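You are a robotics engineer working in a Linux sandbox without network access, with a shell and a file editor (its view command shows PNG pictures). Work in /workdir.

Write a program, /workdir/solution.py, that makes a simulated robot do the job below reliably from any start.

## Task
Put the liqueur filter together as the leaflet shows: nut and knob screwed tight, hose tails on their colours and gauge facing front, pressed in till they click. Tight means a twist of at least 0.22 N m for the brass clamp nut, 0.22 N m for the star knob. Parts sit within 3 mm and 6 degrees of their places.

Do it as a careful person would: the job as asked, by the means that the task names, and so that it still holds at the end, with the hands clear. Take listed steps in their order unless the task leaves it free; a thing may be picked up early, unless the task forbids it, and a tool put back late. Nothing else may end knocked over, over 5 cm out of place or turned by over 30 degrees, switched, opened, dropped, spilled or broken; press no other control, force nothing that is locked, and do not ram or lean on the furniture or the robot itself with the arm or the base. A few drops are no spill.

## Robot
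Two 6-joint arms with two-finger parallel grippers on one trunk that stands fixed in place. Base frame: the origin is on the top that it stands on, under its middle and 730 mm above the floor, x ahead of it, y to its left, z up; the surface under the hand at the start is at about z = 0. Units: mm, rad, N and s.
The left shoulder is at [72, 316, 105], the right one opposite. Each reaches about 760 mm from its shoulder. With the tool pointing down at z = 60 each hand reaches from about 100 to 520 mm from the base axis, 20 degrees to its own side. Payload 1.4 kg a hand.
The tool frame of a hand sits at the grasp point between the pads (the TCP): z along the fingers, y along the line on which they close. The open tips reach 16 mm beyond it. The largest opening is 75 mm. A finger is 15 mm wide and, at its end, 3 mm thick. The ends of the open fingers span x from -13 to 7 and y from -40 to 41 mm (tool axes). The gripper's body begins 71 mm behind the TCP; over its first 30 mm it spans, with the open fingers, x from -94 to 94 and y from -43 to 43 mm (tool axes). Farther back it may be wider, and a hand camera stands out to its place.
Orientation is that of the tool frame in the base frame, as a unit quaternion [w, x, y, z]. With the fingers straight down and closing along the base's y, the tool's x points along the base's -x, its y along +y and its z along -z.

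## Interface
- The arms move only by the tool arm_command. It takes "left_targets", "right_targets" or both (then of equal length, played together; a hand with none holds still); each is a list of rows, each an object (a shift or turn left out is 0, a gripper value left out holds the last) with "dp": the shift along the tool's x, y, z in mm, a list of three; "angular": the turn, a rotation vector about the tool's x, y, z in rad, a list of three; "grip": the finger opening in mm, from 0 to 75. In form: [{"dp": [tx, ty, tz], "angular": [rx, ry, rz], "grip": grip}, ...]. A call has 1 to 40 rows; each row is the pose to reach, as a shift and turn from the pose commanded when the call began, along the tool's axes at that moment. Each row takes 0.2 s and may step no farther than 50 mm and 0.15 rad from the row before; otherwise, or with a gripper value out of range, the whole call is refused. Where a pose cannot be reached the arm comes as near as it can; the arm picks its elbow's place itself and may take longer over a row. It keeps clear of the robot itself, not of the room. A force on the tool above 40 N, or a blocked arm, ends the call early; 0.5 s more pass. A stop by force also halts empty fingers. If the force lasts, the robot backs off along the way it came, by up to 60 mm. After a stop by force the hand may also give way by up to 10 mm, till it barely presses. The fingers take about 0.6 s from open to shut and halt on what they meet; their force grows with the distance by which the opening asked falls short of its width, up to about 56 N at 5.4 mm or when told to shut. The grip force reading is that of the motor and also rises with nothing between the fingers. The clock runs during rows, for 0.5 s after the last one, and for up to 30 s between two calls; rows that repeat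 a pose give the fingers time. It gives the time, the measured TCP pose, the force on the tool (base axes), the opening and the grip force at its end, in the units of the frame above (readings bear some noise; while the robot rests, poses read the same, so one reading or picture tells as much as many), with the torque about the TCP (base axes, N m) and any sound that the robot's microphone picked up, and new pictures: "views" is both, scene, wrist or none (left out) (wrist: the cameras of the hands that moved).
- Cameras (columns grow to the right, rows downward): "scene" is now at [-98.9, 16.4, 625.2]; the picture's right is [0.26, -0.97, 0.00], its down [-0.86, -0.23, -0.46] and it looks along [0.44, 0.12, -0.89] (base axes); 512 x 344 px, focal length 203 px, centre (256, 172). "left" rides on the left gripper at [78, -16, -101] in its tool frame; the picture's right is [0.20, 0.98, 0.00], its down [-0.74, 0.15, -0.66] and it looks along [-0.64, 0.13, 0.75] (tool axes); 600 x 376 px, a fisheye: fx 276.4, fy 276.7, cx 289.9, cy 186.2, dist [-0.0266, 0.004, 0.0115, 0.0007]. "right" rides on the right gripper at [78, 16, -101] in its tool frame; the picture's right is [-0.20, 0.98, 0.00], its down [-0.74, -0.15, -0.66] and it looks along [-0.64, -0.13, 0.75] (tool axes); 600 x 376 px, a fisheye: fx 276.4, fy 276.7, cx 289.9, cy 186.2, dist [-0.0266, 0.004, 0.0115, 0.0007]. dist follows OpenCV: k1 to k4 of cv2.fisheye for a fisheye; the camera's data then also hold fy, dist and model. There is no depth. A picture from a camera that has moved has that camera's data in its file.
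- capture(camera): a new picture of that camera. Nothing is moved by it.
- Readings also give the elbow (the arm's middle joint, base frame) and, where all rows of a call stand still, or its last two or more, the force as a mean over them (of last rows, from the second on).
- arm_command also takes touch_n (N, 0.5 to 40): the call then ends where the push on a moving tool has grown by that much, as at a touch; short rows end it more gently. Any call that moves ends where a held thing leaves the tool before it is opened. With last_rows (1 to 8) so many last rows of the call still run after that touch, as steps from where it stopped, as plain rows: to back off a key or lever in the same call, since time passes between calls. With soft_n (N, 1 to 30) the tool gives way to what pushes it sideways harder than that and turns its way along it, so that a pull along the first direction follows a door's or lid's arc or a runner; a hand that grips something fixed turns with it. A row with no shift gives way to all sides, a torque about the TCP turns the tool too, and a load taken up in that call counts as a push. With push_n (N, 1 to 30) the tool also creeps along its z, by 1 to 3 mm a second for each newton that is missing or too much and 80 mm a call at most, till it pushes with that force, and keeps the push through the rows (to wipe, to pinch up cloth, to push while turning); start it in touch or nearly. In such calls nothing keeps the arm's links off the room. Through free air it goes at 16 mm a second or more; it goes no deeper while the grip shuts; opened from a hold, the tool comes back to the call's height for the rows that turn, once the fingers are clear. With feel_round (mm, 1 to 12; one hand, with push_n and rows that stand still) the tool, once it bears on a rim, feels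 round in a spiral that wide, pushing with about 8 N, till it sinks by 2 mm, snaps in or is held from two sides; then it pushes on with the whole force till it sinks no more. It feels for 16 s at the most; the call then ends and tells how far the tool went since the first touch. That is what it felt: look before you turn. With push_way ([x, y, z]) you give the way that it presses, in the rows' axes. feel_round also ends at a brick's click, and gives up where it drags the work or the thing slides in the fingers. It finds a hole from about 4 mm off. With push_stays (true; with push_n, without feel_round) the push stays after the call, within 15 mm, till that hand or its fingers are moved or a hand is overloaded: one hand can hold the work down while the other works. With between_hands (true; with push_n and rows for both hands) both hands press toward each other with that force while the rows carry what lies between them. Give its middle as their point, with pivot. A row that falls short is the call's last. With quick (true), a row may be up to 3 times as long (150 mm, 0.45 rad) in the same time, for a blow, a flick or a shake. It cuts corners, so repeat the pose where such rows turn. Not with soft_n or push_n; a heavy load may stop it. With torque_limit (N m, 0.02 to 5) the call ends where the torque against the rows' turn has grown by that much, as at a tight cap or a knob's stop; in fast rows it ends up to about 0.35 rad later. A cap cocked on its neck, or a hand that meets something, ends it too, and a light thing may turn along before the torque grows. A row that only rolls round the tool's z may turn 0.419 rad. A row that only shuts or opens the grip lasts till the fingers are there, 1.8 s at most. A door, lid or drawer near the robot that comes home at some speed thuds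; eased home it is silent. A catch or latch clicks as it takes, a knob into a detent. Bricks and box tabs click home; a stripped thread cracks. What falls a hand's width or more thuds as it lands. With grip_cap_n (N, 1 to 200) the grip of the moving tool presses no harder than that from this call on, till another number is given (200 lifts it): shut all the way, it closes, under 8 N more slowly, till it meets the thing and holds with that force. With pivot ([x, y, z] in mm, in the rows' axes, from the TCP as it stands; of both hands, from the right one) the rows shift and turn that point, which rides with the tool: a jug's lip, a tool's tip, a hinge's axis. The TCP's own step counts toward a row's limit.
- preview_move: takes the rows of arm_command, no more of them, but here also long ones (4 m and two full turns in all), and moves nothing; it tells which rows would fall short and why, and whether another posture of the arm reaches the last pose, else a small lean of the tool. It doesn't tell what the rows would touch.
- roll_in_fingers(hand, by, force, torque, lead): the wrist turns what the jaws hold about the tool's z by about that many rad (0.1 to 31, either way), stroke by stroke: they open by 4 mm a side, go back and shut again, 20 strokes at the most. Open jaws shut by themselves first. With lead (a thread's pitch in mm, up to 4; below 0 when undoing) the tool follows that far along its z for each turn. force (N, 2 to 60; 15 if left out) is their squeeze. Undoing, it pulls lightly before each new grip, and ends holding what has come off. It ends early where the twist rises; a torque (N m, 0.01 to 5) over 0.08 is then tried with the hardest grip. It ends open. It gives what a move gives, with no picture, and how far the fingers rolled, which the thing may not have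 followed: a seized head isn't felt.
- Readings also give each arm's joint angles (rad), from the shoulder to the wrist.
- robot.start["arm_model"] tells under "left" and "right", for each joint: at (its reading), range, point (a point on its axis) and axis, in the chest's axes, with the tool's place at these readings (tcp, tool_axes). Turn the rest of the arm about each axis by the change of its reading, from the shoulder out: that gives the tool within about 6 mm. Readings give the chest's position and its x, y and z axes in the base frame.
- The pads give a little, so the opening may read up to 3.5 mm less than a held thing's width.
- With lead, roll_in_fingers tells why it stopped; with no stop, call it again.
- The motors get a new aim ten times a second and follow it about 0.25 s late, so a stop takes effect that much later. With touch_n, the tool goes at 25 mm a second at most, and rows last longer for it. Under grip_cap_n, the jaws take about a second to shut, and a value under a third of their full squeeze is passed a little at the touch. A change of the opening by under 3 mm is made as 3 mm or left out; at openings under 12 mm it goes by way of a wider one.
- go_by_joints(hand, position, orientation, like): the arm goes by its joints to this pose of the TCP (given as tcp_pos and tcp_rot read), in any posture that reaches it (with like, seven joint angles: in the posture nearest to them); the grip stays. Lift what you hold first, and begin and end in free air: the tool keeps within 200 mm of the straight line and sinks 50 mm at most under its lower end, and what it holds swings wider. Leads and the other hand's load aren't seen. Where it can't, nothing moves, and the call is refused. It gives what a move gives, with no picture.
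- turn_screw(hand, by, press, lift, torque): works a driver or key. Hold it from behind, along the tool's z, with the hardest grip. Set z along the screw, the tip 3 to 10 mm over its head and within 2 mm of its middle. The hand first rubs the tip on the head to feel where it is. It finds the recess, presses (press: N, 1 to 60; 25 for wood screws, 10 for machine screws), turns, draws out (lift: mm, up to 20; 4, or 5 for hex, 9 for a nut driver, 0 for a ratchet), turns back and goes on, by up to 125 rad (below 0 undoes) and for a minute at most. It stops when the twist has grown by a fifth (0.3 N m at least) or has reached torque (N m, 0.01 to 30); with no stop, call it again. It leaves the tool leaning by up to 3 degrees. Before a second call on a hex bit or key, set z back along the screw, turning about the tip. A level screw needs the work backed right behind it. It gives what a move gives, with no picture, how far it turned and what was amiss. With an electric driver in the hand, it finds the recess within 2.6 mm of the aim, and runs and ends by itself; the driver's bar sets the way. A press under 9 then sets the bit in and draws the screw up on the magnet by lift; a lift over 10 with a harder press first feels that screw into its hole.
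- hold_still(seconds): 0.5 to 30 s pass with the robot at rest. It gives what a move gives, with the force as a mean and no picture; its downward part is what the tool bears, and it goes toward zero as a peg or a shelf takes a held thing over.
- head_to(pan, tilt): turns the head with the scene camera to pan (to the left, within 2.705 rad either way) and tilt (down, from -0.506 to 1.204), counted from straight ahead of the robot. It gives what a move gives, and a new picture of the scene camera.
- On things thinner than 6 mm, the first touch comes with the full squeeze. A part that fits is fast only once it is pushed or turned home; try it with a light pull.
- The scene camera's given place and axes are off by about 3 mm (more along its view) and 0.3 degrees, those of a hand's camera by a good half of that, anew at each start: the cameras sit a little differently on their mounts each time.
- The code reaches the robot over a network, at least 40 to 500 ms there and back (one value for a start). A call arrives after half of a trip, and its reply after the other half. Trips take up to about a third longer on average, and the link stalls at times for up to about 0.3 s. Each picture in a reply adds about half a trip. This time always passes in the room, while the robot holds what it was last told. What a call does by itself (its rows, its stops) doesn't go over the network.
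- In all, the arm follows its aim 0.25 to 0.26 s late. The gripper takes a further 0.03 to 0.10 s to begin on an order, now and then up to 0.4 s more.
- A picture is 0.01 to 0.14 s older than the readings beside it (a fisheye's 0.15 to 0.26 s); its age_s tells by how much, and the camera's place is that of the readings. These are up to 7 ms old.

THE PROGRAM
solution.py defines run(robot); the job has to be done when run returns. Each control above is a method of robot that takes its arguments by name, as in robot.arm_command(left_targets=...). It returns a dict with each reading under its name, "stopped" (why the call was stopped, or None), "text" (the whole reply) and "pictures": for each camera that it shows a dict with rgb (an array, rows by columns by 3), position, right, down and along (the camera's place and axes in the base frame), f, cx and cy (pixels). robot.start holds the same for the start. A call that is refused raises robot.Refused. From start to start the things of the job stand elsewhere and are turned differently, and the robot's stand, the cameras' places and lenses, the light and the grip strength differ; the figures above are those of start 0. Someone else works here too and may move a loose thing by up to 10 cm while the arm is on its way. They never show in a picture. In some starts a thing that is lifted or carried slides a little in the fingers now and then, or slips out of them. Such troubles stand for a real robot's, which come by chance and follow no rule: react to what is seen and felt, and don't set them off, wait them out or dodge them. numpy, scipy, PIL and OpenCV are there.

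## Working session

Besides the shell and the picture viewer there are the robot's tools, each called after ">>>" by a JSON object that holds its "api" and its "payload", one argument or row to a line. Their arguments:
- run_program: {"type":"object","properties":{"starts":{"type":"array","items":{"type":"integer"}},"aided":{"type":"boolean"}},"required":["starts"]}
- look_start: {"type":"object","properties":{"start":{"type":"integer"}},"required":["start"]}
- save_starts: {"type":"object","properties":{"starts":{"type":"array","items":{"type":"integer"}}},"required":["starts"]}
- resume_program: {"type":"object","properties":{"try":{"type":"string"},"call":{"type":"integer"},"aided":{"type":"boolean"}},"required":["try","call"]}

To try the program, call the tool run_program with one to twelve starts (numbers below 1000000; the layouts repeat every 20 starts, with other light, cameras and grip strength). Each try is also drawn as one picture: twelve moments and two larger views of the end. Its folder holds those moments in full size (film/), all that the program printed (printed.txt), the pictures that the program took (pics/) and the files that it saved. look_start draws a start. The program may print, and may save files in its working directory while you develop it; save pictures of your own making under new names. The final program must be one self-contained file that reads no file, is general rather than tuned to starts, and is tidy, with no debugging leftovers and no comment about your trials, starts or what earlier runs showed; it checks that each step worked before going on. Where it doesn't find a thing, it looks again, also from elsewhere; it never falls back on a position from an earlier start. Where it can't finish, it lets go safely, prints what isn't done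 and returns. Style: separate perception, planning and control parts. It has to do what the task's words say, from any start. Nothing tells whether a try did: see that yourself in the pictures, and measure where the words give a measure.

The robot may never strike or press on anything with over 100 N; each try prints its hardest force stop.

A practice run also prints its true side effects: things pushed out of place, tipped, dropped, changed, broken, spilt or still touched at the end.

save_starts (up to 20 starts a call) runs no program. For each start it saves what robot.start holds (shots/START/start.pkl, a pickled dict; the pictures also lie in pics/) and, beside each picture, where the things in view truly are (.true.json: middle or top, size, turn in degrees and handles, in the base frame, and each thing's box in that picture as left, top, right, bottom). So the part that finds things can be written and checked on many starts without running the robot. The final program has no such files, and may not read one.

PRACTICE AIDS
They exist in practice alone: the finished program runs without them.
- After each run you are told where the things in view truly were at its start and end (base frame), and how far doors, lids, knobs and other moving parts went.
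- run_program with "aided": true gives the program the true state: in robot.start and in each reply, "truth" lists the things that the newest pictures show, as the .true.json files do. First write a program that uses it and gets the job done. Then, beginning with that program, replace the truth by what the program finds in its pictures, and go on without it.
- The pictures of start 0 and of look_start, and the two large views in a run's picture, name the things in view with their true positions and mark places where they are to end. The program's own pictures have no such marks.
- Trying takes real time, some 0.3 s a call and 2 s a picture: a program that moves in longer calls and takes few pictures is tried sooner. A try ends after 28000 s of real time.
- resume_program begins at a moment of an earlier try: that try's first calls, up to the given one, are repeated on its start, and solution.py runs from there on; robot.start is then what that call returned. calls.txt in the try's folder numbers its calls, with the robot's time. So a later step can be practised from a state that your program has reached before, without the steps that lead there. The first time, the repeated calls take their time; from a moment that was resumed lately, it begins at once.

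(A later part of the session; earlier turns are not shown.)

```bash
cd /workdir && for d in runs/057*; do echo $d; sed -n '/STEP 2/,$p' $d/log.txt | grep -E "STEP|TROUBLE|plan|STOPPED|grooves|TRUE let|Error" | awk '/grooves/{printf "g(%s %.1f) ",$3,$4; next}{print}' | sed 's/, 0, 0, (0.0), (0.0)//' | uniq | cut -c1-140; done | grep -v "CRASH\|Error" | head -90; grep -h Error runs/057*/log.txt | sort | uniq -c
```

```text
runs/057_start361
  143 STEP 2 wrong
  143 TROUBLE wrong no hand can take the drain disc
  184 plan drain disc [352.4 292.    4.9] left 0.20 (20, 0, (8.5)) 75 direct
g(0.74 59.3) g(0.67 42.2)   221    TRUE let go drain disc [ 0.8  2.4 -0.9] tilt 0 yaw -171 [0.0, 10.0]
g(0.68 36.0)   221 STEP 3 right
  221 plan drain disc [433.  149.6   5.2] left 0.20 (20, 0, (8.5)) 75 direct
g(0.74 45.0) g(0.68 37.2)   278    TRUE let go drain disc [ 0.  0. 57.] tilt 0 yaw 157 [52.0, 62.0]
  278 STEP 4 wrong
  339    TRUE let go star knob [ 0.2 -0.4 -0.5] tilt 0 yaw -163 [0.0, 26.0]
  380    TRUE let go star knob [ 5.   5.2 -1.4] tilt 90 yaw 17 [-9.0, 48.0]
  380 TROUBLE wrong the star knob has moved
  416 STEP 5 right
  416 plan star knob [436.9 130.6  20. ] left 1.50 (48, 45, (14.0)) 60 direct
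  466    TRUE let go star knob [-2.5  0.9  0.1] tilt 0 yaw -143 [0.0, 26.0]
runs/057_start368
  161 STEP 2 wrong
  161 plan drain disc [402.6 232.6  12.9] left 16.35 (140, 0, (1.3)) 75 table
g(-0.96 31.5) g(-0.98 33.9)   228    TRUE let go drain disc [ 6.8  4.  -1.4] tilt 90 yaw -169 [-11.0, 65.0]
g(-0.89 10.9)   228 plan drain disc [362.2 325.5  30.7] left 5.62 (48, 0, (8.5)) 75 direct
  253 TROUBLE wrong the fingers missed the drain disc
  268 plan drain disc [363.7 319.8  28.6] left 1.10 (48, 0, (8.5)) 75 direct
  308    TRUE let go drain disc [-3.1  1.4  0.3] tilt 0 yaw 23 [0.0, 10.0]
  308 STEP 3 right
  308 plan drain disc [391.5 318.9   4.3] left 0.69 (35, 0, (8.5)) 75 direct
g(0.54 16.6) g(0.45 15.3)   364    TRUE let go drain disc [ 0.  1. 57.] tilt 0 yaw -37 [52.0, 62.0]
  364 STEP 4 wrong
  409    TRUE let go star knob [ -5.2 -22.9 -13.8] tilt 0 yaw 105 [0.0, 26.0]
  409 TROUBLE wrong the star knob has moved
  458    TRUE let go star knob [ 5.1  2.7 -0.7] tilt 90 yaw 171 [-5.0, 44.0]
  489 STEP 5 right
  489 plan star knob [365.  317.6  20.9] left 1.73 (48, 45, (14.0)) 60 direct
  536    TRUE let go star knob [-4.9  0.2  1.3] tilt 0 yaw 170 [0.0, 26.0]
runs/057_start370
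  180 STEP 2 wrong
  180 plan drain disc [205.1 424.5  10.2] left 12.15 (140, 0, (1.3)) 75 table
g(-0.97 19.8) g(-0.98 16.5)   227 TROUBLE wrong the fingers missed the drain disc
  248 plan drain disc [205.  424.2  10.6] left 0.56 (20, 0, (8.5)) 75 direct
g(0.74 36.5) g(0.65 55.2)   290    TRUE let go drain disc [-4.2 -3.3  0.2] tilt 0 yaw 130 [0.0, 10.0]
g(0.70 20.6)   290 STEP 3 right
  290 plan drain disc [329.8 492.1   4.5] left 0.20 (20, 0, (8.5)) 75 direct
g(0.73 21.6) g(0.65 21.1)   354    TRUE let go drain disc [ 0.  0. 57.] tilt 0 yaw 34 [52.0, 62.0]
  354 STEP 4 wrong
  399    TRUE let go star knob [ 45.9  -8.  -12.7] tilt 57 yaw 7 [-15.0, 47.0]
  399 TROUBLE wrong the camera does not find the star knob
  447 STEP 5 right
  447 plan star knob [425.8 -47.4  15.8] right 0.62 (28, 45, (14.0)) 60 direct
  496    TRUE let go star knob [-2.3 -2.1 -1.1] tilt 0 yaw 100 [0.0, 26.0]
runs/057_start374
  204 STEP 2 wrong
  204 plan drain disc [242.9 421.   12.1] left 10.56 (140, 0, (1.3)) 75 table
g(-0.96 31.6) g(-0.98 32.5)   263    TRUE let go drain disc [-2.3  0.4 -0.5] tilt 90 yaw -102 [-11.0, 65.0]
g(-0.97 7.4)   263 plan drain disc [411.3  39.1  27.4] right 1.40 (-40, 0, (8.5)) 75 direct
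g(0.99 5.2) g(0.97 11.8)   312    TRUE let go drain disc [-2.3 -1.9 -9.1] tilt 180 yaw -63 [0.0, 10.0]
g(0.99 12.4)   312 STEP 3 right
  312 plan drain disc [401.5  12.9   9.9] left 0.19 (10, 0, (8.5)) 75 direct
g(0.85 29.1) g(0.78 31.4)   386    TRUE let go drain disc [-0. -1. 92.] tilt 180 yaw -98 [87.0, 97.0]
  386 STEP 4 wrong
  443    TRUE let go star knob [ -5.1 212.2  -1.6] tilt 0 yaw 175 [8.0, 34.0]
  492 STEP 5 right
  492 plan star knob [275.8 -12.8  21.1] right 1.17 (48, 45, (14.0)) 60 direct
  549    TRUE let go star knob [-117.1  201.7    8.6] tilt 0 yaw 175 [8.0, 34.0]
     13 AttributeError: 'NoneType' object has no attribute 'arm'
```

```bash
cd /workdir && ls && wc -l src/*.py && grep -n "is_reversed" -r src && grep -n "DISC, KNOB" -r src
```

```text
__pycache__
build.py
cal.pkl
cover.py
dev.py
devrun.py
ds.py
dscal.pkl
e1.py
e2.py
e3.py
e4.py
e5.py
e6.py
e7.py
exp_catch.py
exp_post.py
exp_self.py
fitdims.py
frozen
lg.sh
obs.pkl
pics
postdata.pkl
runs
selfdata.pkl
selfdata2.pkl
shots
show.py
sim.py
simall.sh
solution.py
solution_052.py
src
src_042
src_043
src_044
src_046
src_047
src_048
src_050
src_051
src_052
src_old
start0
stub.sh
sub.py
t1.py
t10.py
t11.py
t12.py
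t13.py
t14.py
t15.py
t16.py
t17.py
t18.py
t19.py
t2.py
t20.py
t21.py
t22.py
t23.py
t24.py
t25.py
t26.py
t27.py
t28.py
t29.py
t3.py
t30.py
t31.py
t32.py
t33.py
t34.py
t35.py
t36.py
t37.py
t38.py
t39.py
t4.py
t40.py
t41.py
t42.py
t43.py
t44.py
t45.py
t46.py
t47.py
t5.py
t50.py
t51.py
t6.py
t60.py
t61.py
t62.py
t63.py
t64.py
t65.py
t66.py
t67.py
t68.py
t7.py
t70.py
t71.py
t72.py
t73.py
t74.py
t75.py
t76.py
t77.py
t78.py
t79.py
t8.py
t80.py
t9.py
t_eng.py
t_fall.py
t_flip.py
t_hang.py
tails.pkl
truth0.pkl
v
   343 src/a_geometry.py
   167 src/b_models.py
   666 src/c_vision.py
   723 src/d_planning.py
   255 src/e_control.py
   301 src/f_scout.py
   442 src/g_job.py
  2897 total
src/f_scout.py:241:        if kind is DISC and is_reversed(view, part.pose):
src/c_vision.py:343:def is_reversed(view, pose):
src/d_planning.py:344:    if kind in (DISC, KNOB):
```

```bash
cd /workdir && ls runs | tail -20; cat lg.sh; cat stub.sh; cat simall.sh
```

```text
051_start345
051_start347
051_start348
051_start352
051_start358
052_start1003
052_start1019
053_start1003
054_start1003
055_start363
056_start1003
056_start364
056_start365
056_start379
056_start383
056_start403
057_start361
057_start368
057_start370
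057_start374
#!/bin/bash
# lg.sh RUN : summary of troubles (repeats folded)
for d in /workdir/runs/$1_start*; do echo "== $(basename $d) $(tail -1 $d/printed.txt) $(grep END $d/log.txt)"; grep -E "TROUBLE|CRASH|STOPPED|Error" $d/log.txt | sed 's/; the commanded.*//; s/stopped in row//; s/TROUBLE //' | uniq -c -f1 | sed 's/^ *1  */ /; s/^ *\([0-9]\)  */ x\1 /' | cut -c1-${2:-130} | head -${3:-14}; done
#!/bin/bash
# stub.sh "args after robot" [function]
rm -rf /workdir/frozen; mkdir /workdir/frozen; cp /workdir/src/*.py /workdir/devrun.py /workdir/frozen/
printf 'import sys; sys.path.insert(0,"/workdir/frozen")\nimport devrun\ndef run(robot): devrun.%s(robot%s)\n' "${2:-main}" "${1:+, $1}" > /workdir/solution.py; cat /workdir/solution.py
ck=${1:-2}
for r in 051s340 050s321 050s322 048s283 047s264 051s345 048s286 051s347 051s348 048s289 050s330 050s331 051s352 047s273 048s294 050s335 047s276 050s337 051s358 047s279; do echo $r:$ck; done | OMP_NUM_THREADS=1 OPENBLAS_NUM_THREADS=1 xargs -n1 -P2 python3 sim.py > /tmp/simall.txt 2>&1
grep -E "==|TROUBLE|FAILED|Error|table|stand" /tmp/simall.txt | cut -c1-120
```

```bash
cd /workdir && cat src/g_job.py
```

```text
from f_scout import *
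# ======================================================================================
# The job
# ======================================================================================


class Job(Scout):
    """The leaflet's steps, each with its checks and its retries."""

    TRIES, TWIST = 9, 0.45

    def __init__(self, robot):
        super().__init__(robot)
        self.shunned, self.last_seen = [], {}

    # ---------------------------------------------------------------- getting ready

    def bring_base(self):
        """Slides the base by its sleeve to where the hands can work on it from above."""
        world = self.world
        for _ in range(5):
            shift, gain = base_shift(world, self.arms)
            note("spot", world.base.p, world.base.yaw, shift, gain)
            arm, R = haul_grip(world, self.arms, world.base.p + shift)
            if gain < 1.2 or not arm:
                break
            self.park(arm.other)
            ready = arm.joints(sleeve_hold(world.base.p, R).shifted(-R[:, 2] * 80), 0)
            self.see_base(self.look(arm, self.travel(arm, ready, 50)))
            arm.settle(sleeve_hold(world.base.p, R), 1.5)
            arm.squeeze(200)
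            arm.haul(sleeve_hold(world.base.p + shift + unit(shift) * 8, R))
            world.move_base(Pose(arm.pose(SLEEVE_POINT), world.base.R))
            arm.release(60)
            arm.line(arm.pose.shifted(-R[:, 2] * 60 + UP * 60), 25)
            self.park(arm)
            world.move_base(self.locate_base() or world.base)
        self.earlier = self.overview()

    # ---------------------------------------------------------------- taking and putting down

    def grip(self, move):
        """Shuts the fingers on a part, guided by the hand's camera."""
        arm, part, grasp = move.arm, move.part, move.grasp

        def target(back=0.0):
            return part.pose @ grasp.tool @ Pose(-UP * back)

        self.park(arm.other)
        arm.resync()
        self.shunned.append((arm, target()))
        self.see_part(self.look(arm, self.travel(arm, arm.joints(target(APPROACH), 0), grasp.opening)), part, 10)
        self.see_part(self.look(arm, arm.settle(target(26), 3, views="wrist")), part, 6)
        skim = 2.0 * (Space(self.world, arm).over_floor(target(), grasp.opening) < 2)
        arm.line(target().shifted(-UP * skim), 5, dither=True)
        held, arrived = centred(arm.pose, part.pose, grasp), norm(arm.pose.p - target().p) < 10
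        note("at", arm.pose.minus(target()) * DEG)
        if arrived:
            arm.squeeze(part.kind.squeeze)
        note("width", arm.width, arm.reading("grip_force"))
        if not arrived or not -7 < arm.width - grasp.width < 4:
            arm.release(grasp.opening)
            self.withdraw(arm)
            raise self.world.lose(part, "the fingers missed")
        self.world.parts.remove(part)
        arm.load, arm.held_width, arm.taken_from, part.pose = part, arm.width, part.pose, held
        self.shunned.pop()

    def take(self, move):
        arm = move.arm
        self.grip(move)
        reply = arm.line(arm.pose.shifted(UP * 25), 10, rest=1, views="wrist")
        if reply["short"] or not self.see_load(arm, self.look(arm, reply)):
            raise Trouble(f"the {move.part.kind.name} did not come up with the hand")

    def let_go(self, arm, pose, mounted):
        """Opens the hand and takes it away; the load is noted at a pose. Gives the view of it."""
        part = arm.load
        arm.release(opened(arm.held_width + 2))
        part.pose, part.mounted = pose, mounted
        self.world.parts.append(part)
        return self.look(arm, self.withdraw(arm), part)

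    def hover(self, arm, pose, height):
        """Brings the load to a little more than a height over a pose."""
        tool = pose.shifted(UP * height) @ arm.load.pose.inv
        q = arm.joints(tool, -0.02)
        self.park(arm.other)
        return self.travel(arm, None if q is None else raised(arm, q, tool.p[2] + 12))

    def way_to(self, arm, goal):
        """How the load, as it is held, can be brought to a goal; or None."""
        spaces = (Space(self.world, arm, other_parked=True, slack=slack) for slack in (0, 1))
        return next(filter(None, (placing(space, arm.load.pose, arm.held_width, goal) for space in spaces)), None)

    def put_down(self, arm, *goals):
        """Sets the load on the table or stands it in a port: at the first of some goals that it can get to."""
        part = arm.load
        goal, way = next(((goal, way) for goal in goals for way in [self.way_to(arm, goal)] if way), (None, None))
        if not way:
            raise Trouble(f"the {part.kind.name} cannot be put down as it is held")
        if goal.on_base:
            self.enter_port(arm, way.seat, goal.entry)
        else:
            self.see_load(arm, self.look(arm, self.hover(arm, way.seat, goal.entry)))
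            arm.settle(way.seat.shifted(UP * (way.release + 12)) @ part.pose.inv, 2)
            arm.carry(way.seat.shifted(UP * (way.release - 2)), 3, dither=True)
        self.see_part(self.let_go(arm, arm.pose @ part.pose, False), part, 8)
        part.pose = squared(part.kind, part.pose)

    def refuges(self, arm):
        """The goals at which a hand can get rid of its load, the best first."""
        world, part = self.world, arm.load
        goals = [stand_goal(world, part)] * (part.kind in FITTINGS)
        as_held = [arm.taken_from.R, (arm.pose @ part.pose).R, hand_turn(0, 10) @ part.pose.R]
        for lies, drop in ((part.kind.lies, 9), (as_held, 24)):
            goals.append(Goal(table_seats(world, [arm], part, lies), 40, drop, on_base=False))
        return goals

    def next_move(self, kind, goal):
        """Finds a part of a kind and plans its next move toward a goal."""
        world = self.world
        if kind in self.last_seen or not world.loose(kind):
            self.search(kind, self.last_seen.pop(kind, None))
        if not world.loose(kind):
            raise Trouble(f"the {kind.name} is nowhere to be seen")
        planners = (Planner(world, self.arms, self.shunned, slack) for slack in (0, 0.6))
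        move = next(filter(None, (planner.next_move(world.loose(kind), goal) for planner in planners)), None)
        if not move:
            raise world.lose(world.loose(kind)[0], "no hand can take")
        note("plan", kind.name, move.part.middle, move.arm.hand, move.cost, move.grasp.family, move.grasp.opening, "direct" if move.goal is goal else "stand" if move.goal.on_base else "table")
        return move

    def fetch(self, kind, goal):
        """Gets a part into a hand so that it can go to its goal. Gives the arm and the way."""
        for _ in range(6):
            for arm in self.arms:
                if arm.load:
                    way = arm.load.kind is kind and self.way_to(arm, goal)
                    if way:
                        return arm, way
                    self.put_down(arm, *self.refuges(arm))
            move = self.next_move(kind, goal)
            self.take(move)
            if move.goal is not goal:
                self.put_down(move.arm, move.goal, *self.refuges(move.arm))
        raise Trouble(f"no grasp of the {kind.name} would do")

    def line_up(self, arm, seat, height, reply=None, aside=0.0, tolerance=1.0):
        """Steers the load by sight to a height over a seat on the base; gives the seat as last seen.

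        The camera is least sure of how far away the seat is, so a new try aims a little nearer or farther.
        """
        def aimed(reply):
            seen = self.aim(arm, reply, seat)
            return seen.shifted(unit(flat(seen.p - arm.pose(arm.mount.p))) * aside)

        load, seen = arm.load, aimed(reply)
        for _ in range(4):
            reply = arm.settle(seen.shifted(UP * height) @ load.pose.inv, tries=1, views="wrist")
            if reply["short"]:
                raise Trouble(f"the hand with the {load.kind.name} was stopped")
            seen = aimed(reply)
            off = (arm.pose @ load.pose).minus(seen.shifted(UP * height))
            note("off", off * DEG)
            if norm(off[:2]) < tolerance and abs(off[2]) < 2.5 and norm(off[3:]) < 0.04:
                break
        return seen

    # ---------------------------------------------------------------- the steps

    def stack(self, kind, height, drop=0):
        """Lets a part down over the rod. Discs and pads are let go as soon as they are on the sleeve."""
        world, goal = self.world, stack_goal(kind, height) if kind in STACK else rod_goal(height, drop)
        if kind in self.last_seen and self.find_on_rod(kind, height):
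            return
        hanging = [part for part in world.loose(kind) if world.on_rod(part.pose)]
        arm = self.unhook(hanging[0], goal) if hanging else self.thread_on(*self.fetch(kind, goal), goal.entry)
        part = arm.load
        if not self.is_seated(self.let_go(arm, world.base @ Pose(UP * height), True), part):
            raise world.lose(part, "the rod does not show")

    def thread_on(self, arm, way, entry):
        """Takes the load down along the rod. The seal and the bowl are wide enough to be lined up on the way."""
        kind = arm.load.kind
        reply, heights = self.hover(arm, self.world.base @ way.seat, entry), {SEAL: (42,), BOWL: (74, 42)}.get(kind, ())
        if heights:
            seat = self.aim(arm, reply, way.seat)
            arm.settle(seat.shifted(UP * entry) @ arm.load.pose.inv, 3)
            for height in heights:
                reply = arm.carry(seat.shifted(UP * height), 8, dither=True, views="wrist")
                seat = self.line_up(arm, way.seat, height, reply, tolerance=1.2 if height == heights[-1] else 2.5)
        else:
            seat = self.line_up(arm, way.seat, entry, reply, tolerance=1.0 if kind is NUT else 1.6)
            below = seat.shifted(UP * (entry - 22))
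            if not self.has_sunk(arm, arm.carry(below, 5, dither=True, views="wrist"), below):
                raise Trouble(f"the {kind.name} caught on the rod's end")
        if kind in LEDGES:
            self.pass_ledge(arm, seat, way.seat.p[2])
        if kind not in STACK:
            arm.line(seat.shifted(UP * way.release) @ arm.load.pose.inv, 5, dither=True)
        return arm

    def has_sunk(self, arm, reply, place):
        """Whether the camera shows that the load's bore has got down to a place on all sides."""
        part = arm.load
        if reply["short"] or not self.see_load(arm, self.look(arm, reply)):
            raise Trouble(f"the {part.kind.name} has slid in the hand")
        pose = arm.pose @ part.pose
        note("down", place.p[2], pose.p[2] - place.p[2], pose.tilt, arm.reading("ft_force"))
        return pose.p[2] + 9 * norm(pose.axis[:2]) - place.p[2] < 4.5

    def pass_ledge(self, arm, seat, height):
        """Stirs the load down toward a height, past the ledge on which its bore may catch.

        A part that has caught is lifted and levelled. The next try aims toward the side that was
        held up or, if it has stayed level, a little nearer to the camera or farther from it.
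        Where the seat lies just below the ledge, only a lean tells that the part has caught.
        """
        part, shift, ledge = arm.load, np.zeros(3), LEDGES[arm.load.kind]
        high, low = (Pose(flat(seat.p) + UP * z, seat.R) for z in (ledge + 4, max(ledge - 7, height - 2)))
        for aside in (3, -3, 0):
            arm.carry(high.shifted(shift), 5, dither=True)
            sink = high.p[2] - low.p[2] - 1
            reply = arm.stir(low.shifted(shift) @ part.pose.inv, 6 if part.kind is BOWL else 4, sink, views="wrist")
            sunk, lean = self.has_sunk(arm, reply, low), flat((arm.pose @ part.pose).axis)
            if sunk or height > ledge - 4.5 and norm(lean) < 0.06:
                return
            shift = -1.5 * unit(lean) if norm(lean) > 0.06 else aside * cross(UP, arm.pose.R[:, 1])
        raise Trouble(f"the {part.kind.name} caught on the rod")

    def unhook(self, part, goal):
        """Grips a part that hangs on the rod and takes it further down. Gives the arm."""
        move = Planner(self.world, self.arms, self.shunned, 0.6).direct(part, goal)
        if not move:
            raise Trouble(f"no hand can free the {part.kind.name} on the rod")
        level = swing(part.pose.axis, UP) @ part.pose.R
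        self.grip(move)
        self.pass_ledge(move.arm, Pose(self.world.base.p, level), goal.seats[0].p[2])
        return move.arm

    def find_on_rod(self, kind, height):
        """Tells whether a missing part has come to rest at its place; takes note if it hangs higher on the rod."""
        world = self.world
        part = Part(kind, world.base @ Pose(UP * height), True)
        if norm(flat(self.last_seen[kind] - part.pose.p)) > 70:
            return False
        views = self.look_at(world.base.p, (-12, 12))
        if not views or not all([self.is_seated(view, part) for view in views]):
            part = find_hanging(views, kind, world.base) if kind in STACK else None
            if not part:
                return False
        world.parts.append(part)
        del self.last_seen[kind]
        return part.mounted

    def start_knob(self):
        """Sets the knob on the rod's end and turns it until its thread holds."""
        goal = rod_goal(KNOB_SEAT, THREAD_TRAVEL, 70)
        arm, way = self.fetch(KNOB, goal)
        reply = self.hover(arm, self.world.base @ way.seat, goal.entry)
        for aside in (0, 1.8, -1.8, 0, 3.2, -3.2):
            seat, reply = self.line_up(arm, way.seat, goal.entry, reply, aside, 0.8), None
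            arm.carry(seat.shifted(UP * 4), 1.5, dither=True)
            start, middle = arm.pose, arm.pose(arm.load.pose.p)
            note("knob at", middle - seat.p)
            path = [arm.joints(start.turned(spin(UP, -angle), middle), -0.04) for angle in range(5, 71, 5)]
            arm.follow([arm.q] + [q for q in path if q is not None], 30, push=-UP * 6)
            if not arm.gives_to_pull(6):
                self.let_go(arm, self.world.base @ Pose(UP * (KNOB_SEAT + THREAD_TRAVEL)), True)
                return
            arm.line(arm.pose.shifted(UP * 6), 5)
        raise Trouble("the knob's thread did not take")

    def tighten(self, kind, seat, height, depth):
        """Screws a part down stroke by stroke, held at a height and so deep between the pads, till it is tight."""
        world, part = self.world, self.world.mounted(kind)[0]
        strokes = plan_strokes(world, self.arms, world.base(UP * height), depth)
        arm = strokes.arm
        note("strokes", arm.hand, strokes.pitch, strokes.sweep)
        self.park(arm.other)
        ready = raised(arm, arm.joints(strokes.tool(0), 0), height + 35)
        strokes.point = self.see_base(self.look(arm, self.travel(arm, ready, 58)))(UP * height)
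        arm.settle(strokes.tool(0), 1.0)
        tight = False
        for _ in range(int(3600 / (2 * strokes.sweep))):
            arm.follow(strokes.arc(strokes.sweep), 40)
            arm.squeeze(15)
            if not 30 < arm.width < 44:
                strokes.point = strokes.point + UP * (2 if arm.width > 30 else -2)
                arm.stay(grip=58)
                if abs(strokes.point[2] - height) > 8:
                    break
                continue
            stopped = arm.follow(strokes.arc(-strokes.sweep, strokes.sweep / 90), 30, torque_limit=0.2)["stopped"]
            note("stroke", round(strokes.angle), arm.width, stopped, arm.reading("ft_force"), arm.reading("wrist_torque")[2])
            arm.stay(grip=52)
            tight = bool(stopped) and self.pull_tight(strokes)
            if tight:
                break
        arm.release(58)
        arm.follow(strokes.arc(0), 40)
        self.withdraw(arm)
        if not tight:
            raise Trouble(f"the {kind.name} did not get tight")
        part.pose = world.base @ Pose(UP * seat)
        self.earlier = self.overview()

    def pull_tight(self, strokes):
        """Turns on in small steps with the hardest grip; tells whether the wanted twist was reached."""
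        arm, half = strokes.arm, min(strokes.sweep, 30)
        arm.follow(strokes.arc(half + 6), 40)
        idle = arm.follow(strokes.arc(half), 10, rest=2)[arm.hand + "_wrist_torque"][2]
        arm.squeeze(200)
        for angle in np.arange(half - 2, -half, -2.0):
            arm.follow([arm.joints(strokes.tool(angle), -0.1)], rest=2)
            twist = arm.reading("wrist_torque")[2] - max(idle, 0)
            note("twist", round(strokes.angle, 1), idle, twist, arm.width)
            if twist > self.TWIST:
                break
        arm.relax()
        arm.stay(grip=52)
        return twist > self.TWIST

    def enter_port(self, arm, seat, entry):
        """Brings the held fitting's spigot into its port. Gives the seat as it was seen."""
        def height():
            return (arm.pose @ arm.load.pose).p[2] - seen.p[2]

        arm.squeeze(200)
        reply = self.hover(arm, self.world.base @ seat, entry)
        for aside in (0, 2.5, -2.5, 5, -5, 7.5):
            seen, reply = self.line_up(arm, seat, 17, reply, aside, 0.8), None
            arm.carry(seen.shifted(UP * 3), 1.2, dither=True)
            note("entered", height())
            if height() > 6:
                arm.carry(seen.shifted(UP * 6), 2, push=-UP * 9, rest=2)
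                arm.relax()
                note("pushed", height())
            if height() < 8:
                return seen
            arm.carry(seen.shifted(UP * 19), 4)
        raise Trouble(f"the {arm.load.kind.name} did not enter its port")

    def plug(self, kind):
        """Presses a fitting into its port till it clicks."""
        goal = port_goal(kind)
        arm, way = self.fetch(kind, goal)
        part, clicks = arm.load, self.link.clicks
        seat = self.enter_port(arm, way.seat, goal.entry)
        for force in (6, 12, 17, 22, 27, 31, 35):
            if self.link.clicks == clicks:
                arm.line(seat @ part.pose.inv, 3, push=-UP * force, rest=2)
                note("press", force, (arm.pose @ part.pose).minus(seat) * DEG, arm.reading("ft_force"))
        arm.relax()
        if self.link.clicks == clicks:
            arm.line(arm.pose.shifted(UP * 25), 5)
            raise Trouble(f"the {kind.name} did not click")
        self.is_seated(self.let_go(arm, self.world.base @ way.seat, True), part)

    def steps(self):
        """What is to be done, in the leaflet's order."""
        def step(name, action, *arguments):
            return name, lambda: action(*arguments)

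        steps = [step("find the parts", self.survey), step("draw the base near", self.bring_base),
                 step("lay in the seal", self.stack, SEAL, DECK, 32)]
        for i, (kind, height) in enumerate(zip(STACK, STACK_HEIGHTS)):
            steps.append(step(f"stack {kind.name} {i // 2 + 1}", self.stack, kind, height))
        steps += [step("put on the clamp nut", self.stack, NUT, NUT_SEAT + THREAD_TRAVEL + 2, 6),
                  step("tighten the clamp nut", self.tighten, NUT, NUT_SEAT, NUT_SEAT + 12.5, 8),
                  step("put on the bowl", self.stack, BOWL, BOWL_SEAT, 4),
                  step("start the star knob", self.start_knob),
                  step("tighten the star knob", self.tighten, KNOB, KNOB_SEAT, KNOB_SEAT + 20, -3)]
        return steps + [step(f"press in the {kind.name}", self.plug, kind) for kind in FITTINGS]

    # ---------------------------------------------------------------- when things go wrong

    def free_hand(self, arm):
        """Gets a hand clear. A load is lifted off the rod, and laid down for a new grasp if this one is in doubt."""
        if arm.push.any():
            arm.relax()
        if arm.load and not arm.holds():
            self.last_seen[arm.load.kind] = arm.pose.p
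            arm.release(opened(arm.held_width))
        if arm.load and self.world.on_rod(arm.pose @ arm.load.pose):
            arm.line(arm.pose.shifted(UP * (ROD_TOP + 9 - (arm.pose @ arm.load.pose).p[2])), 10)
        self.park(arm)
        arm.resync()
        arm.mishaps += bool(arm.load)
        if arm.load and (not self.see_load(arm, self.look(arm)) or arm.mishaps == 2):
            self.put_down(arm, *self.refuges(arm)[-2:])
            self.park(arm)

    def recover(self, trouble):
        """Takes note of what was lost, gets the hands clear and checks where the base stands."""
        if isinstance(trouble, Lost):
            self.last_seen[trouble.kind] = trouble.place
        for arm in self.arms:
            self.free_hand(arm)
        base = self.world.base and self.locate_base()
        if base and (norm(base.p - self.world.base.p) > 10 or abs(wrap(base.yaw - self.world.base.yaw)) > 5):
            self.world.move_base(base)

    def attempt(self, name, action):
        """Tries a step until it works; tells whether it did."""
        trouble = None
        for _ in range(self.TRIES):
            try:
                if trouble:
                    self.recover(trouble)
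                action()
                return True
            except Exception as new:
                trouble = new
                print(f"{name}: {trouble}")
                note("TROUBLE", name, trouble if isinstance(trouble, Trouble) else "CRASH " + TB())
        return False

    def finish(self):
        """Sets down whatever is still held and takes the hands clear."""
        for arm in self.arms:
            self.attempt("take the hand clear", lambda: self.free_hand(arm))
        for arm in self.arms:
            self.attempt("set down a part", lambda: arm.load and self.put_down(arm, *self.refuges(arm)))
            self.attempt("take the hand clear", lambda: self.park(arm))

    def work(self):
        """Goes through the steps. Each needs those before it, except that no fitting needs another."""
        steps = self.steps()
        ordered, free = steps[:-len(FITTINGS)], steps[-len(FITTINGS):]
        self.raise_arms()
        done = list(takewhile(lambda step: self.attempt(*step), ordered))
        if done == ordered:
            done += [step for step in free if self.attempt(*step)]
        self.finish()
        undone = [step[0] for step in steps if step not in done]
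        print("Not done: " + ", ".join(undone) if undone else "The filter is put together.")


def run(robot):
    Job(robot).work()
```

```bash
cd /workdir && cat src/f_scout.py; sed -n 335,365p src/c_vision.py; sed -n 300,375p src/d_planning.py
```

```text
from e_control import *
# ======================================================================================
# Moving about and looking
# ======================================================================================


class Mover:
    """Moves the arms among the known things."""

    def __init__(self, robot):
        self.link, self.world = Link(robot), World()
        self.arms = [Arm(self.link, hand) for hand in HANDS]
        self.arms[0].other, self.arms[1].other = self.arms[::-1]
        self.choose_parking()

    def choose_parking(self):
        for arm in self.arms:
            arm.parking = parking(self.world, arm)

    def raise_arms(self):
        for arm in self.arms:
            high = raised(arm, arm.q, 200)
            arm.follow([*np.linspace(arm.q, high, 5)[1:], *np.linspace(high, arm.parking, 12)[1:]], grip=75)

    def travel(self, arm, goal, grip=None, picture=True):
        """Takes the arm to a posture by a free way. Gives the last reply."""
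        if goal is None:
            raise Trouble("a place is out of reach")
        space, width = Space(self.world, arm), max(arm.width, grip or 0)
        stops = space.route(arm.q, goal, width, arm.load)
        tight = [space.gap(q, width, arm.load) < 27 for q in stops]
        path = []
        for i in range(1, len(stops)):
            path += list(np.linspace(stops[i - 1], stops[i], 13)[1:])
            last = i == len(stops) - 1
            if last or any(tight[i - 1:i + 2]):
                near = len(path) == 12 and norm(arm.chain.pose(stops[i]).p - arm.pose.p) < 90
                options = {"rest": 1, "views": "wrist"} if last and picture else {}
                reply, path = arm.follow(path, 20 if near else 35, grip=grip, **options), []
                if reply["short"]:
                    note("short", reply["stopped"], [k for k in reply if "reach" in k])
                    arm.back_off()
                    raise Trouble(f"the {arm.hand} arm was stopped on its way")
        return reply

    def park(self, arm):
        if np.abs(arm.parking - arm.q).max() > 0.06:
            self.travel(arm, arm.parking, picture=False)

    def withdraw(self, arm, distance=45):
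        """Takes the open hand away from what it has let go. Gives the reply, with a picture."""
        return arm.follow(Space(self.world, arm).way_out(arm.width, distance), 15, rest=1, views="wrist")


class Scout(Mover):
    """Finds out where things are and keeps the world up to date."""

    FAR, NEAR = (230, 205, 19), (165, 170, 0)
    INNER = ((-85, NEAR), (-30, NEAR), (-35, FAR), (0, FAR))
    OUTER = ((35, FAR), (30, NEAR), (85, NEAR), (125, NEAR))
    ROUND_THE_FOOT = [(azimuth, (165, 165, 0, roll)) for azimuth, roll in ((-85, 95), (-25, 95), (35, 95), (35, -95), (95, -95))]

    def __init__(self, robot):
        super().__init__(robot)
        self.earlier = None

    def look(self, arm, reply=None, without=None):
        """A hand camera's view, in which the mounted parts hide other things."""
        view = arm.view(reply)
        view.blockers += [(part.kind.shape, part.pose) for part in self.world.parts if part.mounted and part is not without]
        return view

    def look_from(self, arm, azimuth, reach, height, pitch, roll=0):
        """The view from a place around an arm's foot, as a list that is empty if it cannot get there."""
        postures = (arm.joints(radial_pose(arm, azimuth, reach, height, pitch + lean, roll * arm.side)) for lean in (0, 3, 6, 9))
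        q = next((q for q in postures if q is not None), None)
        if q is None or arm.load or Space(self.world, arm, other_parked=True).gap(q, 75) < 12:
            return []
        self.park(arm.other)
        try:
            return [self.look(arm, self.travel(arm, q, 75))]
        except NoWay:
            return []

    def look_round(self, stations, aside=0):
        return [view for arm in self.arms for azimuth, place in stations
                for view in self.look_from(arm, arm.side * (azimuth + aside), *place)]

    def look_at(self, place, asides=(0,)):
        """Views of a place on the table from the nearer arm."""
        arm = min(self.arms, key=lambda arm: norm(flat(place) - arm.chain.foot))
        azimuth, reach = heading(place - arm.chain.foot), norm(flat(place) - arm.chain.foot)
        stations = [(max(reach - 30, 150), 170, 0)] * (reach < 320) + [(np.clip(reach - 128, 170, 440), 205, 19)]
        views = []
        for aside in asides:
            views += next(filter(None, (self.look_from(arm, azimuth + aside, *station) for station in stations)), [])
        return views

    def head_view(self, pan):
        picture = self.link.call("head_to", pan=pan, tilt=1.05)["pictures"]["scene"]
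        return View(picture, camera_pose(picture))

    def overview(self):
        """The head's view of the table, with the outlines of the parked arms and the known parts."""
        for arm in self.arms:
            self.park(arm)
        view = self.head_view(0)
        view.outlines = [part.pose(part.kind.shape.hull) for part in self.world.parts]
        view.outlines += [outline for arm in self.arms for outline in arm_outlines(arm)]
        return view

    def locate_base(self):
        """The base's pose as the head's camera has it, or None."""
        for pan in (0, 0.3, -0.3, 0.6, -0.6):
            seen = find_base(self.head_view(pan), self.world.assembly(), self.world.base)
            if seen:
                note("located", seen.support, seen.pose.p, seen.pose.yaw)
                return Pose(flat(seen.pose.p), spin(UP, seen.pose.yaw))
        return None

    def study_base(self, arm):
        """Views of the base with the wrist in several postures. They also tell the camera's true place."""
        base = self.world.base
        azimuth, reach, views = heading(base.p - arm.chain.foot), min(norm(base.p - arm.chain.foot), 470), []
        for aside, back, height, pitch, roll in ((0, 90, 215, 22, 0), (14, 130, 210, 19, -30), (-10, 40, 225, 29, 25)):
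            q = arm.joints(radial_pose(arm, azimuth + aside, reach - back, height, pitch, -roll))
            if q is not None:
                views.append(arm.view(self.travel(arm, q)))
        self.park(arm)
        arm.mount = camera_mount(arm.hand, arm.given_mount, [View(self.link.start["pictures"][arm.hand], Pose()), *views])
        return [arm.view_at(view.picture, view.angles) for view in views]

    def calibrate(self, views, reach, marks=()):
        """Finds the arms' joint errors from views of the base and of landmarks. Gives the views set right."""
        rolls = range(-(reach // 4), reach // 4 + 1, 2)
        sightings = [(view, view.seek(BASE, self.world.base, spread(30, 30, 8, 8), reach, rolls)) for view in views]
        sightings = [(view, seen) for view, seen in sightings if seen.support > 0.55 and seen.share > 0.5]
        note("cal", [(view.arm.hand[0], round(seen.support, 2)) for view, seen in sightings], len(marks))
        if {view.arm for view, _ in sightings} != set(self.arms):
            raise Trouble("a hand's camera did not find the base")
        errors, self.world.base = arm_errors(self.arms, sightings, self.world.base, marks)
        for arm, error in errors.items():
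            note("errors", np.degrees(error[0]), error[1])
            arm.correct(*error)
        return [view.arm.view_at(view.picture, view.angles) for view in views]

    def missing(self, kind):
        """How many parts of a kind are not accounted for."""
        return kind.count - sum(part.kind is kind for part in self.world.parts + [a.load for a in self.arms if a.load])

    def take_stock(self, views, kind, rays=()):
        """Adds the missing parts of a kind that some views show. An unsure find gets a closer look first.

        Once the work has begun, the parts may have fallen.
        """
        world, examined = self.world, []
        things, doubts = world.things() + PLATES, [place for other, place in world.doubts if other is kind]
        while True:
            views = [view.hidden_by(BASE, world.base) for view in views]
            guesses = guesses_after_fall(views, kind, things, world.base, self.earlier, rays) if self.earlier else ()
            found = inventory(views, kind, things, self.missing(kind), world, guesses, doubts)
            note("found", kind.name, [(part.middle, round(part.pose.tilt)) for part in found])
            unsure = [part.middle for part in found if not part.sure and all(norm(part.middle - p) > 30 for p in examined)]
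            if not unsure or len(examined) == 3:
                break
            examined.append(unsure[0])
            views += self.look_at(unsure[0], (-5, 7))
        world.parts += found

    def survey(self):
        """Finds the base, the boards and the parts, and calibrates the arms on them."""
        world = self.world
        world.base = self.locate_base()
        if not world.base:
            raise Trouble("the filter's base is nowhere to be seen")
        views = self.calibrate([view for arm in self.arms for view in self.study_base(arm)], 32)
        views += self.look_round(self.INNER)
        world.add_boards(find_boards(views, []))
        self.choose_parking()
        views += self.look_round(self.OUTER)
        views = self.calibrate(views, 16, landmarks(views))
        for view in views:
            keep(view)
        for kind in filter(self.missing, KINDS):
            self.take_stock(views, kind)
        world.add_boards(find_boards(views, world.parts))
        self.choose_parking()
        for kind in KINDS:
            self.search(kind)

    def search(self, kind, near=None):
        """Looks for a missing part: where the table has changed, near a place, on the base and then all over."""
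        left = self.missing(kind) - 1
        if left < 0:
            return
        rays = changes(self.earlier, self.overview(), self.world.within)[:3] if self.earlier else []
        places = [self.earlier.at_height(ray, SPOT_HEIGHT) for ray in rays] + [near] * (near is not None)
        note("changes", places)
        looks = [partial(self.look_at, place, (-14, 14)) for place in places]
        looks += [partial(self.look_round, self.INNER + self.OUTER, 14), partial(self.look_at, self.world.base.p, (-14, 5, 21)),
                  partial(self.look_round, self.ROUND_THE_FOOT), partial(self.look_round, self.INNER + self.OUTER, -14)]
        for look in takewhile(lambda _: self.missing(kind) > left, looks):
            views = look()
            for view in views[:3]:
                keep(view)
            self.take_stock(views, kind, rays)

    def see_base(self, view, reach=14):
        """The base's pose as a hand camera has it. If little more than the rod is in sight, only its bearing counts."""
        base = self.world.base
        _, start = view.slide(BASE, base, reach)
        seen = view.fit(BASE, start, spread(6, 2, 0.4, 2), (8, 6, 5, 4, 3, 2, 2), base)
        note("base", round(seen.support, 2), round(seen.share, 2), seen.count, seen.pose.minus(base) * DEG)
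        keep(view, [(BASE, seen.pose)])
        off_rod = (np.linalg.norm(view.visible_edges(BASE, seen.pose)[0][:, :2], axis=1) > 10).sum()
        if seen.share < 0.15 and (seen.support < 0.65 or off_rod < 25):
            side, moved = unit(cross(UP, base.p - view.pose.p)), seen.pose(UP * THREAD_TOP) - base(UP * THREAD_TOP)
            return base.shifted(side * (side @ moved) * (seen.support > 0.5 and seen.count > 25))
        if seen.support < 0.42:
            raise Trouble("the base is not where it was")
        self.world.move_base(seen.pose)
        return seen.pose

    def see_part(self, view, part, reach):
        """Looks for a loose part where it should be, or else nearby, and updates its pose."""
        kind, before, port = part.kind, part.pose, self.world.port_under(part)
        if port is not None:
            return self.see_standing(view, part, port)
        may_lean = kind not in FITTINGS and not self.world.on_bare_table(part)
        seen = track(view.hidden_by(BASE, self.world.base), part, before, reach, may_lean)
        if seen.score < 0.6 or before.tilt > 45 and reach > 8:
            for other in find_parts(view, kind, self.world.things(part) + PLATES, part.middle)[:1]:
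                seen = other if other.score > seen.score + 0.04 else seen
        note("see", kind.name, seen.score, seen.support, seen.share, seen.pose.minus(before) * DEG)
        keep(view, [(kind.shape, seen.pose)])
        coloured = kind.colours and seen.support > 0.4 and view.agreement(kind, seen.pose) > 0.6
        if not (seen.score or seen.support > 0.65 or coloured):
            self.world.doubts.append((kind, part.middle))
            raise self.world.lose(part, "the camera does not find")
        part.pose = like(part, seen.pose)
        if kind is DISC and is_reversed(view, part.pose):
            part.pose = part.pose @ Pose(UP * 9.8, spin(EY, 180))
        moved = part.pose.minus(before)
        if norm(moved[:3]) > 12 or norm(moved[3:]) > 0.25:
            part.pose = squared(kind, part.pose)
            raise Trouble(f"the {kind.name} has moved") if seen.score > 0.55 else self.world.lose(part, "something has moved")

    def see_standing(self, view, part, port):
        """Updates the pose of a fitting that stands loosely in a port. The port tells its place better than its outline."""
        part.pose = Pose(self.world.base(port + LOOSE_IN_PORT[part.kind]), spin(UP, part.pose.yaw))
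        expected, seen, colour = self.see_on_base(view, part)
        if seen.support < 0.4 and colour < 0.6:
            raise self.world.lose(part, "the port does not show")
        part.pose = like(part, Pose(expected.p, spin(UP, seen.pose.yaw)))

    def see_load(self, arm, view):
        """Measures how the held part sits in the hand; tells whether it is there."""
        load = arm.load
        seen = track_load(view, load)
        pose = view.tool.inv @ seen.pose
        note("load", seen.support, seen.share, pose.minus(load.pose) * DEG)
        keep(view, [(load.kind.shape, seen.pose)])
        found = seen.support > 0.75 * load.kind.support and arm.is_full
        if found:
            load.pose = like(load, pose)
        return found

    def aim(self, arm, reply, seat):
        """Measures the load and the base in one view; gives a seat on the base as that view has it."""
        view, load = self.look(arm, reply), arm.load
        if not self.see_load(arm, view):
            raise Trouble(f"the {load.kind.name} has slid in the hand")
        held = [(load.kind.shape, view.tool @ load.pose)] * (load.kind is not BOWL)
        view.blockers += held
        base = self.see_base(view)
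        if load.kind is KNOB:
            view.blockers = view.blockers[:1] + held
            _, start = view.slide(NECK, base, 8, 1)
            neck = view.fit(NECK, start, spread(4, 2, 0.1, 0.1), (4, 3, 2, 2), base)
            note("neck", neck.support, neck.share, neck.pose(seat.p) - base(seat.p))
            keep(view, [(NECK, neck.pose)])
            base = neck.pose if neck.support > 0.45 else base
        return base @ seat

    def see_on_base(self, view, part):
        """A part's place on the base as a view has it, the part's sighting there and how well its colours agree."""
        seat = self.world.base.inv @ part.pose
        view.blockers.append((part.kind.shape, part.pose))
        expected = self.see_base(view) @ seat
        view.blockers.pop()
        seen = refit(view, part.kind, expected, spread(1.5, 0.7, 0.5, 5), 4)
        colour = view.agreement(part.kind, seen.pose) if part.kind.colours else 1.0
        note("seated", colour, seen.support, seen.share, seen.pose.minus(expected) * DEG)
        keep(view, [(part.kind.shape, seen.pose)])
        return expected, seen, colour

    def is_seated(self, view, part):
        """Whether a view shows a part that counts as mounted at its place."""
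        expected, seen, colour = self.see_on_base(view, part)
        off = seen.pose.p - expected.p
        return seen.support > 0.4 and colour > (0.45 if part.kind in STACK else 0.2) and norm(off[:2]) < 5 and abs(off[2]) < 5
def facing(views, kind, pose):
    """The pose or, for the gauge, its half turn: whichever has the dial where views of its front or back show it."""
    flipped = pose @ Pose(R=spin(UP, 180))
    views = [view for view in views if kind is GAUGE and face_on(pose.inv(view.pose.p)) > 0.24]
    lead = sum(view.agreement(kind, flipped) - view.agreement(kind, pose) for view in views)
    return flipped if lead > 0.15 else pose


def is_reversed(view, pose):
    """Whether a close view shows a disc the other way up than a pose has it: only its top has circular grooves."""
    eye = unit(pose.inv(view.pose.p) - UP * DISC.middle)
    points = np.vstack([circle(radius, 9.8 * (eye[2] > 0), 60) for radius in np.arange(13, 24.1, 0.5)])
    points = points[view.shows(pose(points))]
    if abs(eye[2]) < 0.4 or len(points) < 700:
        return False
    pixels, normals = view.outline(pose, points, unit(np.cross(UP, points)))
    across, along = (view.contrast(pixels[:, None], ways).mean() for ways in (normals, normals[:, ::-1] * (1, -1)))
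    note("grooves", eye[2], across / along)
    return across < 2.5 * along if eye[2] > 0 else across > 5 * along


def plausibility(kind, pose):
    """Less than one for a part that would hang in the air on its side."""
    return 1.0 if pose.tilt < 20 else float(np.interp(pose(kind.shape.hull)[:, 2].min(), (11, 17), (1, 0.8)))


def refit(view, kind, pose, sigma, reach=6, axes=np.eye(3)):
    """Fits a part that should be close to a pose. A disc is also tried nearer, as its last groove can pass for its rim."""
    guesses = [pose] + [pose.shifted(unit(view.pose.p - pose.p) * 5)] * (kind is DISC)
    starts = [view.slide(kind.shape, guess, reach, 1 if reach < 8 else 2)[1] for guess in guesses]
    fits = [view.fit(kind.shape, start, sigma, (4, 3, 3, 2, 2), pose, axes) for start in starts]


@dataclass(eq=False)
class Grasp:
    """The tool's pose in a part's frame, and the part's pose in the tool frame once it is held.

    Grasps of one family differ only by a turn about the part's axis that leaves it looking the same.
    A blind grasp keeps the base out of the camera's sight, so it only serves to move a part on the table.
    """

    tool: Pose
    held: Pose
    width: float
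    opening: float
    family: tuple
    cost: float
    blind: bool


@lru_cache(maxsize=None)
def grasps(kind):
    """All the ways to take a part between the pads."""

    def make(point, azimuth, pitch, width, opening, cost, askew=0, roll=0):
        own = azimuth % (360 if kind is GAUGE else 60 if kind is KNOB else 15)
        R = hand_turn(own, pitch) @ spin(UP, roll)
        tool = Pose(point - R @ PAD_POINT, R).turned(spin(EY, askew), UP * kind.middle)
        blind = bool(roll) or abs(pitch) > 48 and kind not in FITTINGS
        return Grasp(Pose(R=spin(UP, azimuth - own)) @ tool, tool.inv, width, opening, (pitch, own, askew, roll, *point),
                     cost + blind + min(abs(pitch) / 60, 1) ** 2, blind)

    around, pitches = range(0, 360, 15), (-40, -30, -20, -10, 0, 10, 20, 28, 35, 42, 48)
    steep = (-105, -90, -75, -62, -56, -52, -48, *pitches, 55, 59, 62, 75, 90, 105)
    if kind is GAUGE:
        rim = [make(UP * 34, az, p, 44.7, 64, 0.7 * (-55 < p < -15) + 0.3 * bool(askew), askew) for az in (90, 270)
               for p in steep for askew in ((0, -45, -25, 25, 45) if abs(p) > 50 else (0, -15, -8, 8, 15))]
        face = [make(UP * 34, az, p, 18, 40, 1) for az in (0, 180) for p in steep]
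        return rim + face
    if kind is SEAL:
        return [make(vec(0, 37.6 * side, z), az, p, 7.7, 26, cost)
                for z, cost in ((7.5, 0), (6, 1)) for az in around for side in (1, -1) for p in pitches]
    heights, width, opening = {DISC: ((8.5,), 57.6, 75), PAD: ((3, 4.4, 6), 58, 75), NUT: ((9,), 36.9, 58),
                               KNOB: ((14, 19), 39.5, 60), BOWL: ((95,), 27, 52)}.get(kind, ((11,), 24, 44))
    across = [make(UP * z, az, p, width, opening, 0.5 * i) for i, z in enumerate(heights) for az in around for p in steep]
    if kind in (DISC, KNOB):
        return across + [make(UP * (1.3 if kind is DISC else 16), az, 180 + p, width, opening, 0) for az in around for p in pitches]
    if kind in FITTINGS:
        barb = [make(UP * 28, az, p, 11.5, 28, 1.5) for az in (0, 180) for p in steep if abs(p) > 50]
        ends = [make(UP * 12.3, az, 90, 48.6, 68, (az / 45) ** 2, roll=roll) for az in range(-45, 46, 15) for roll in (90, -90)]
        return across + barb + ends
    return across


def centred(tool, pose, grasp):
    """The pose in the tool frame that a part takes once the closing pads have centred and squared it."""
    held = tool.inv @ pose @ grasp.tool @ grasp.held
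    return Pose(held.p * [1, 0, 1] + grasp.held.p * EY, grasp.held.R)


@dataclass(eq=False)
class Goal:
    """Where a part is to go.

    The seats are the poses that will do, on the base or else on the table. The part comes straight
    down from the entry height, may be let go up to the drop height, and is turned by the twist or
    pressed with the force. A faced part is held so that the camera sees its front or its back. The
    fingers have to stay above the bed.
    """

    seats: list
    entry: float
    drop: float = 0.0
    twist: float = 0.0
    force: float = 0.0
    on_base: bool = True
    faced: bool = False
```

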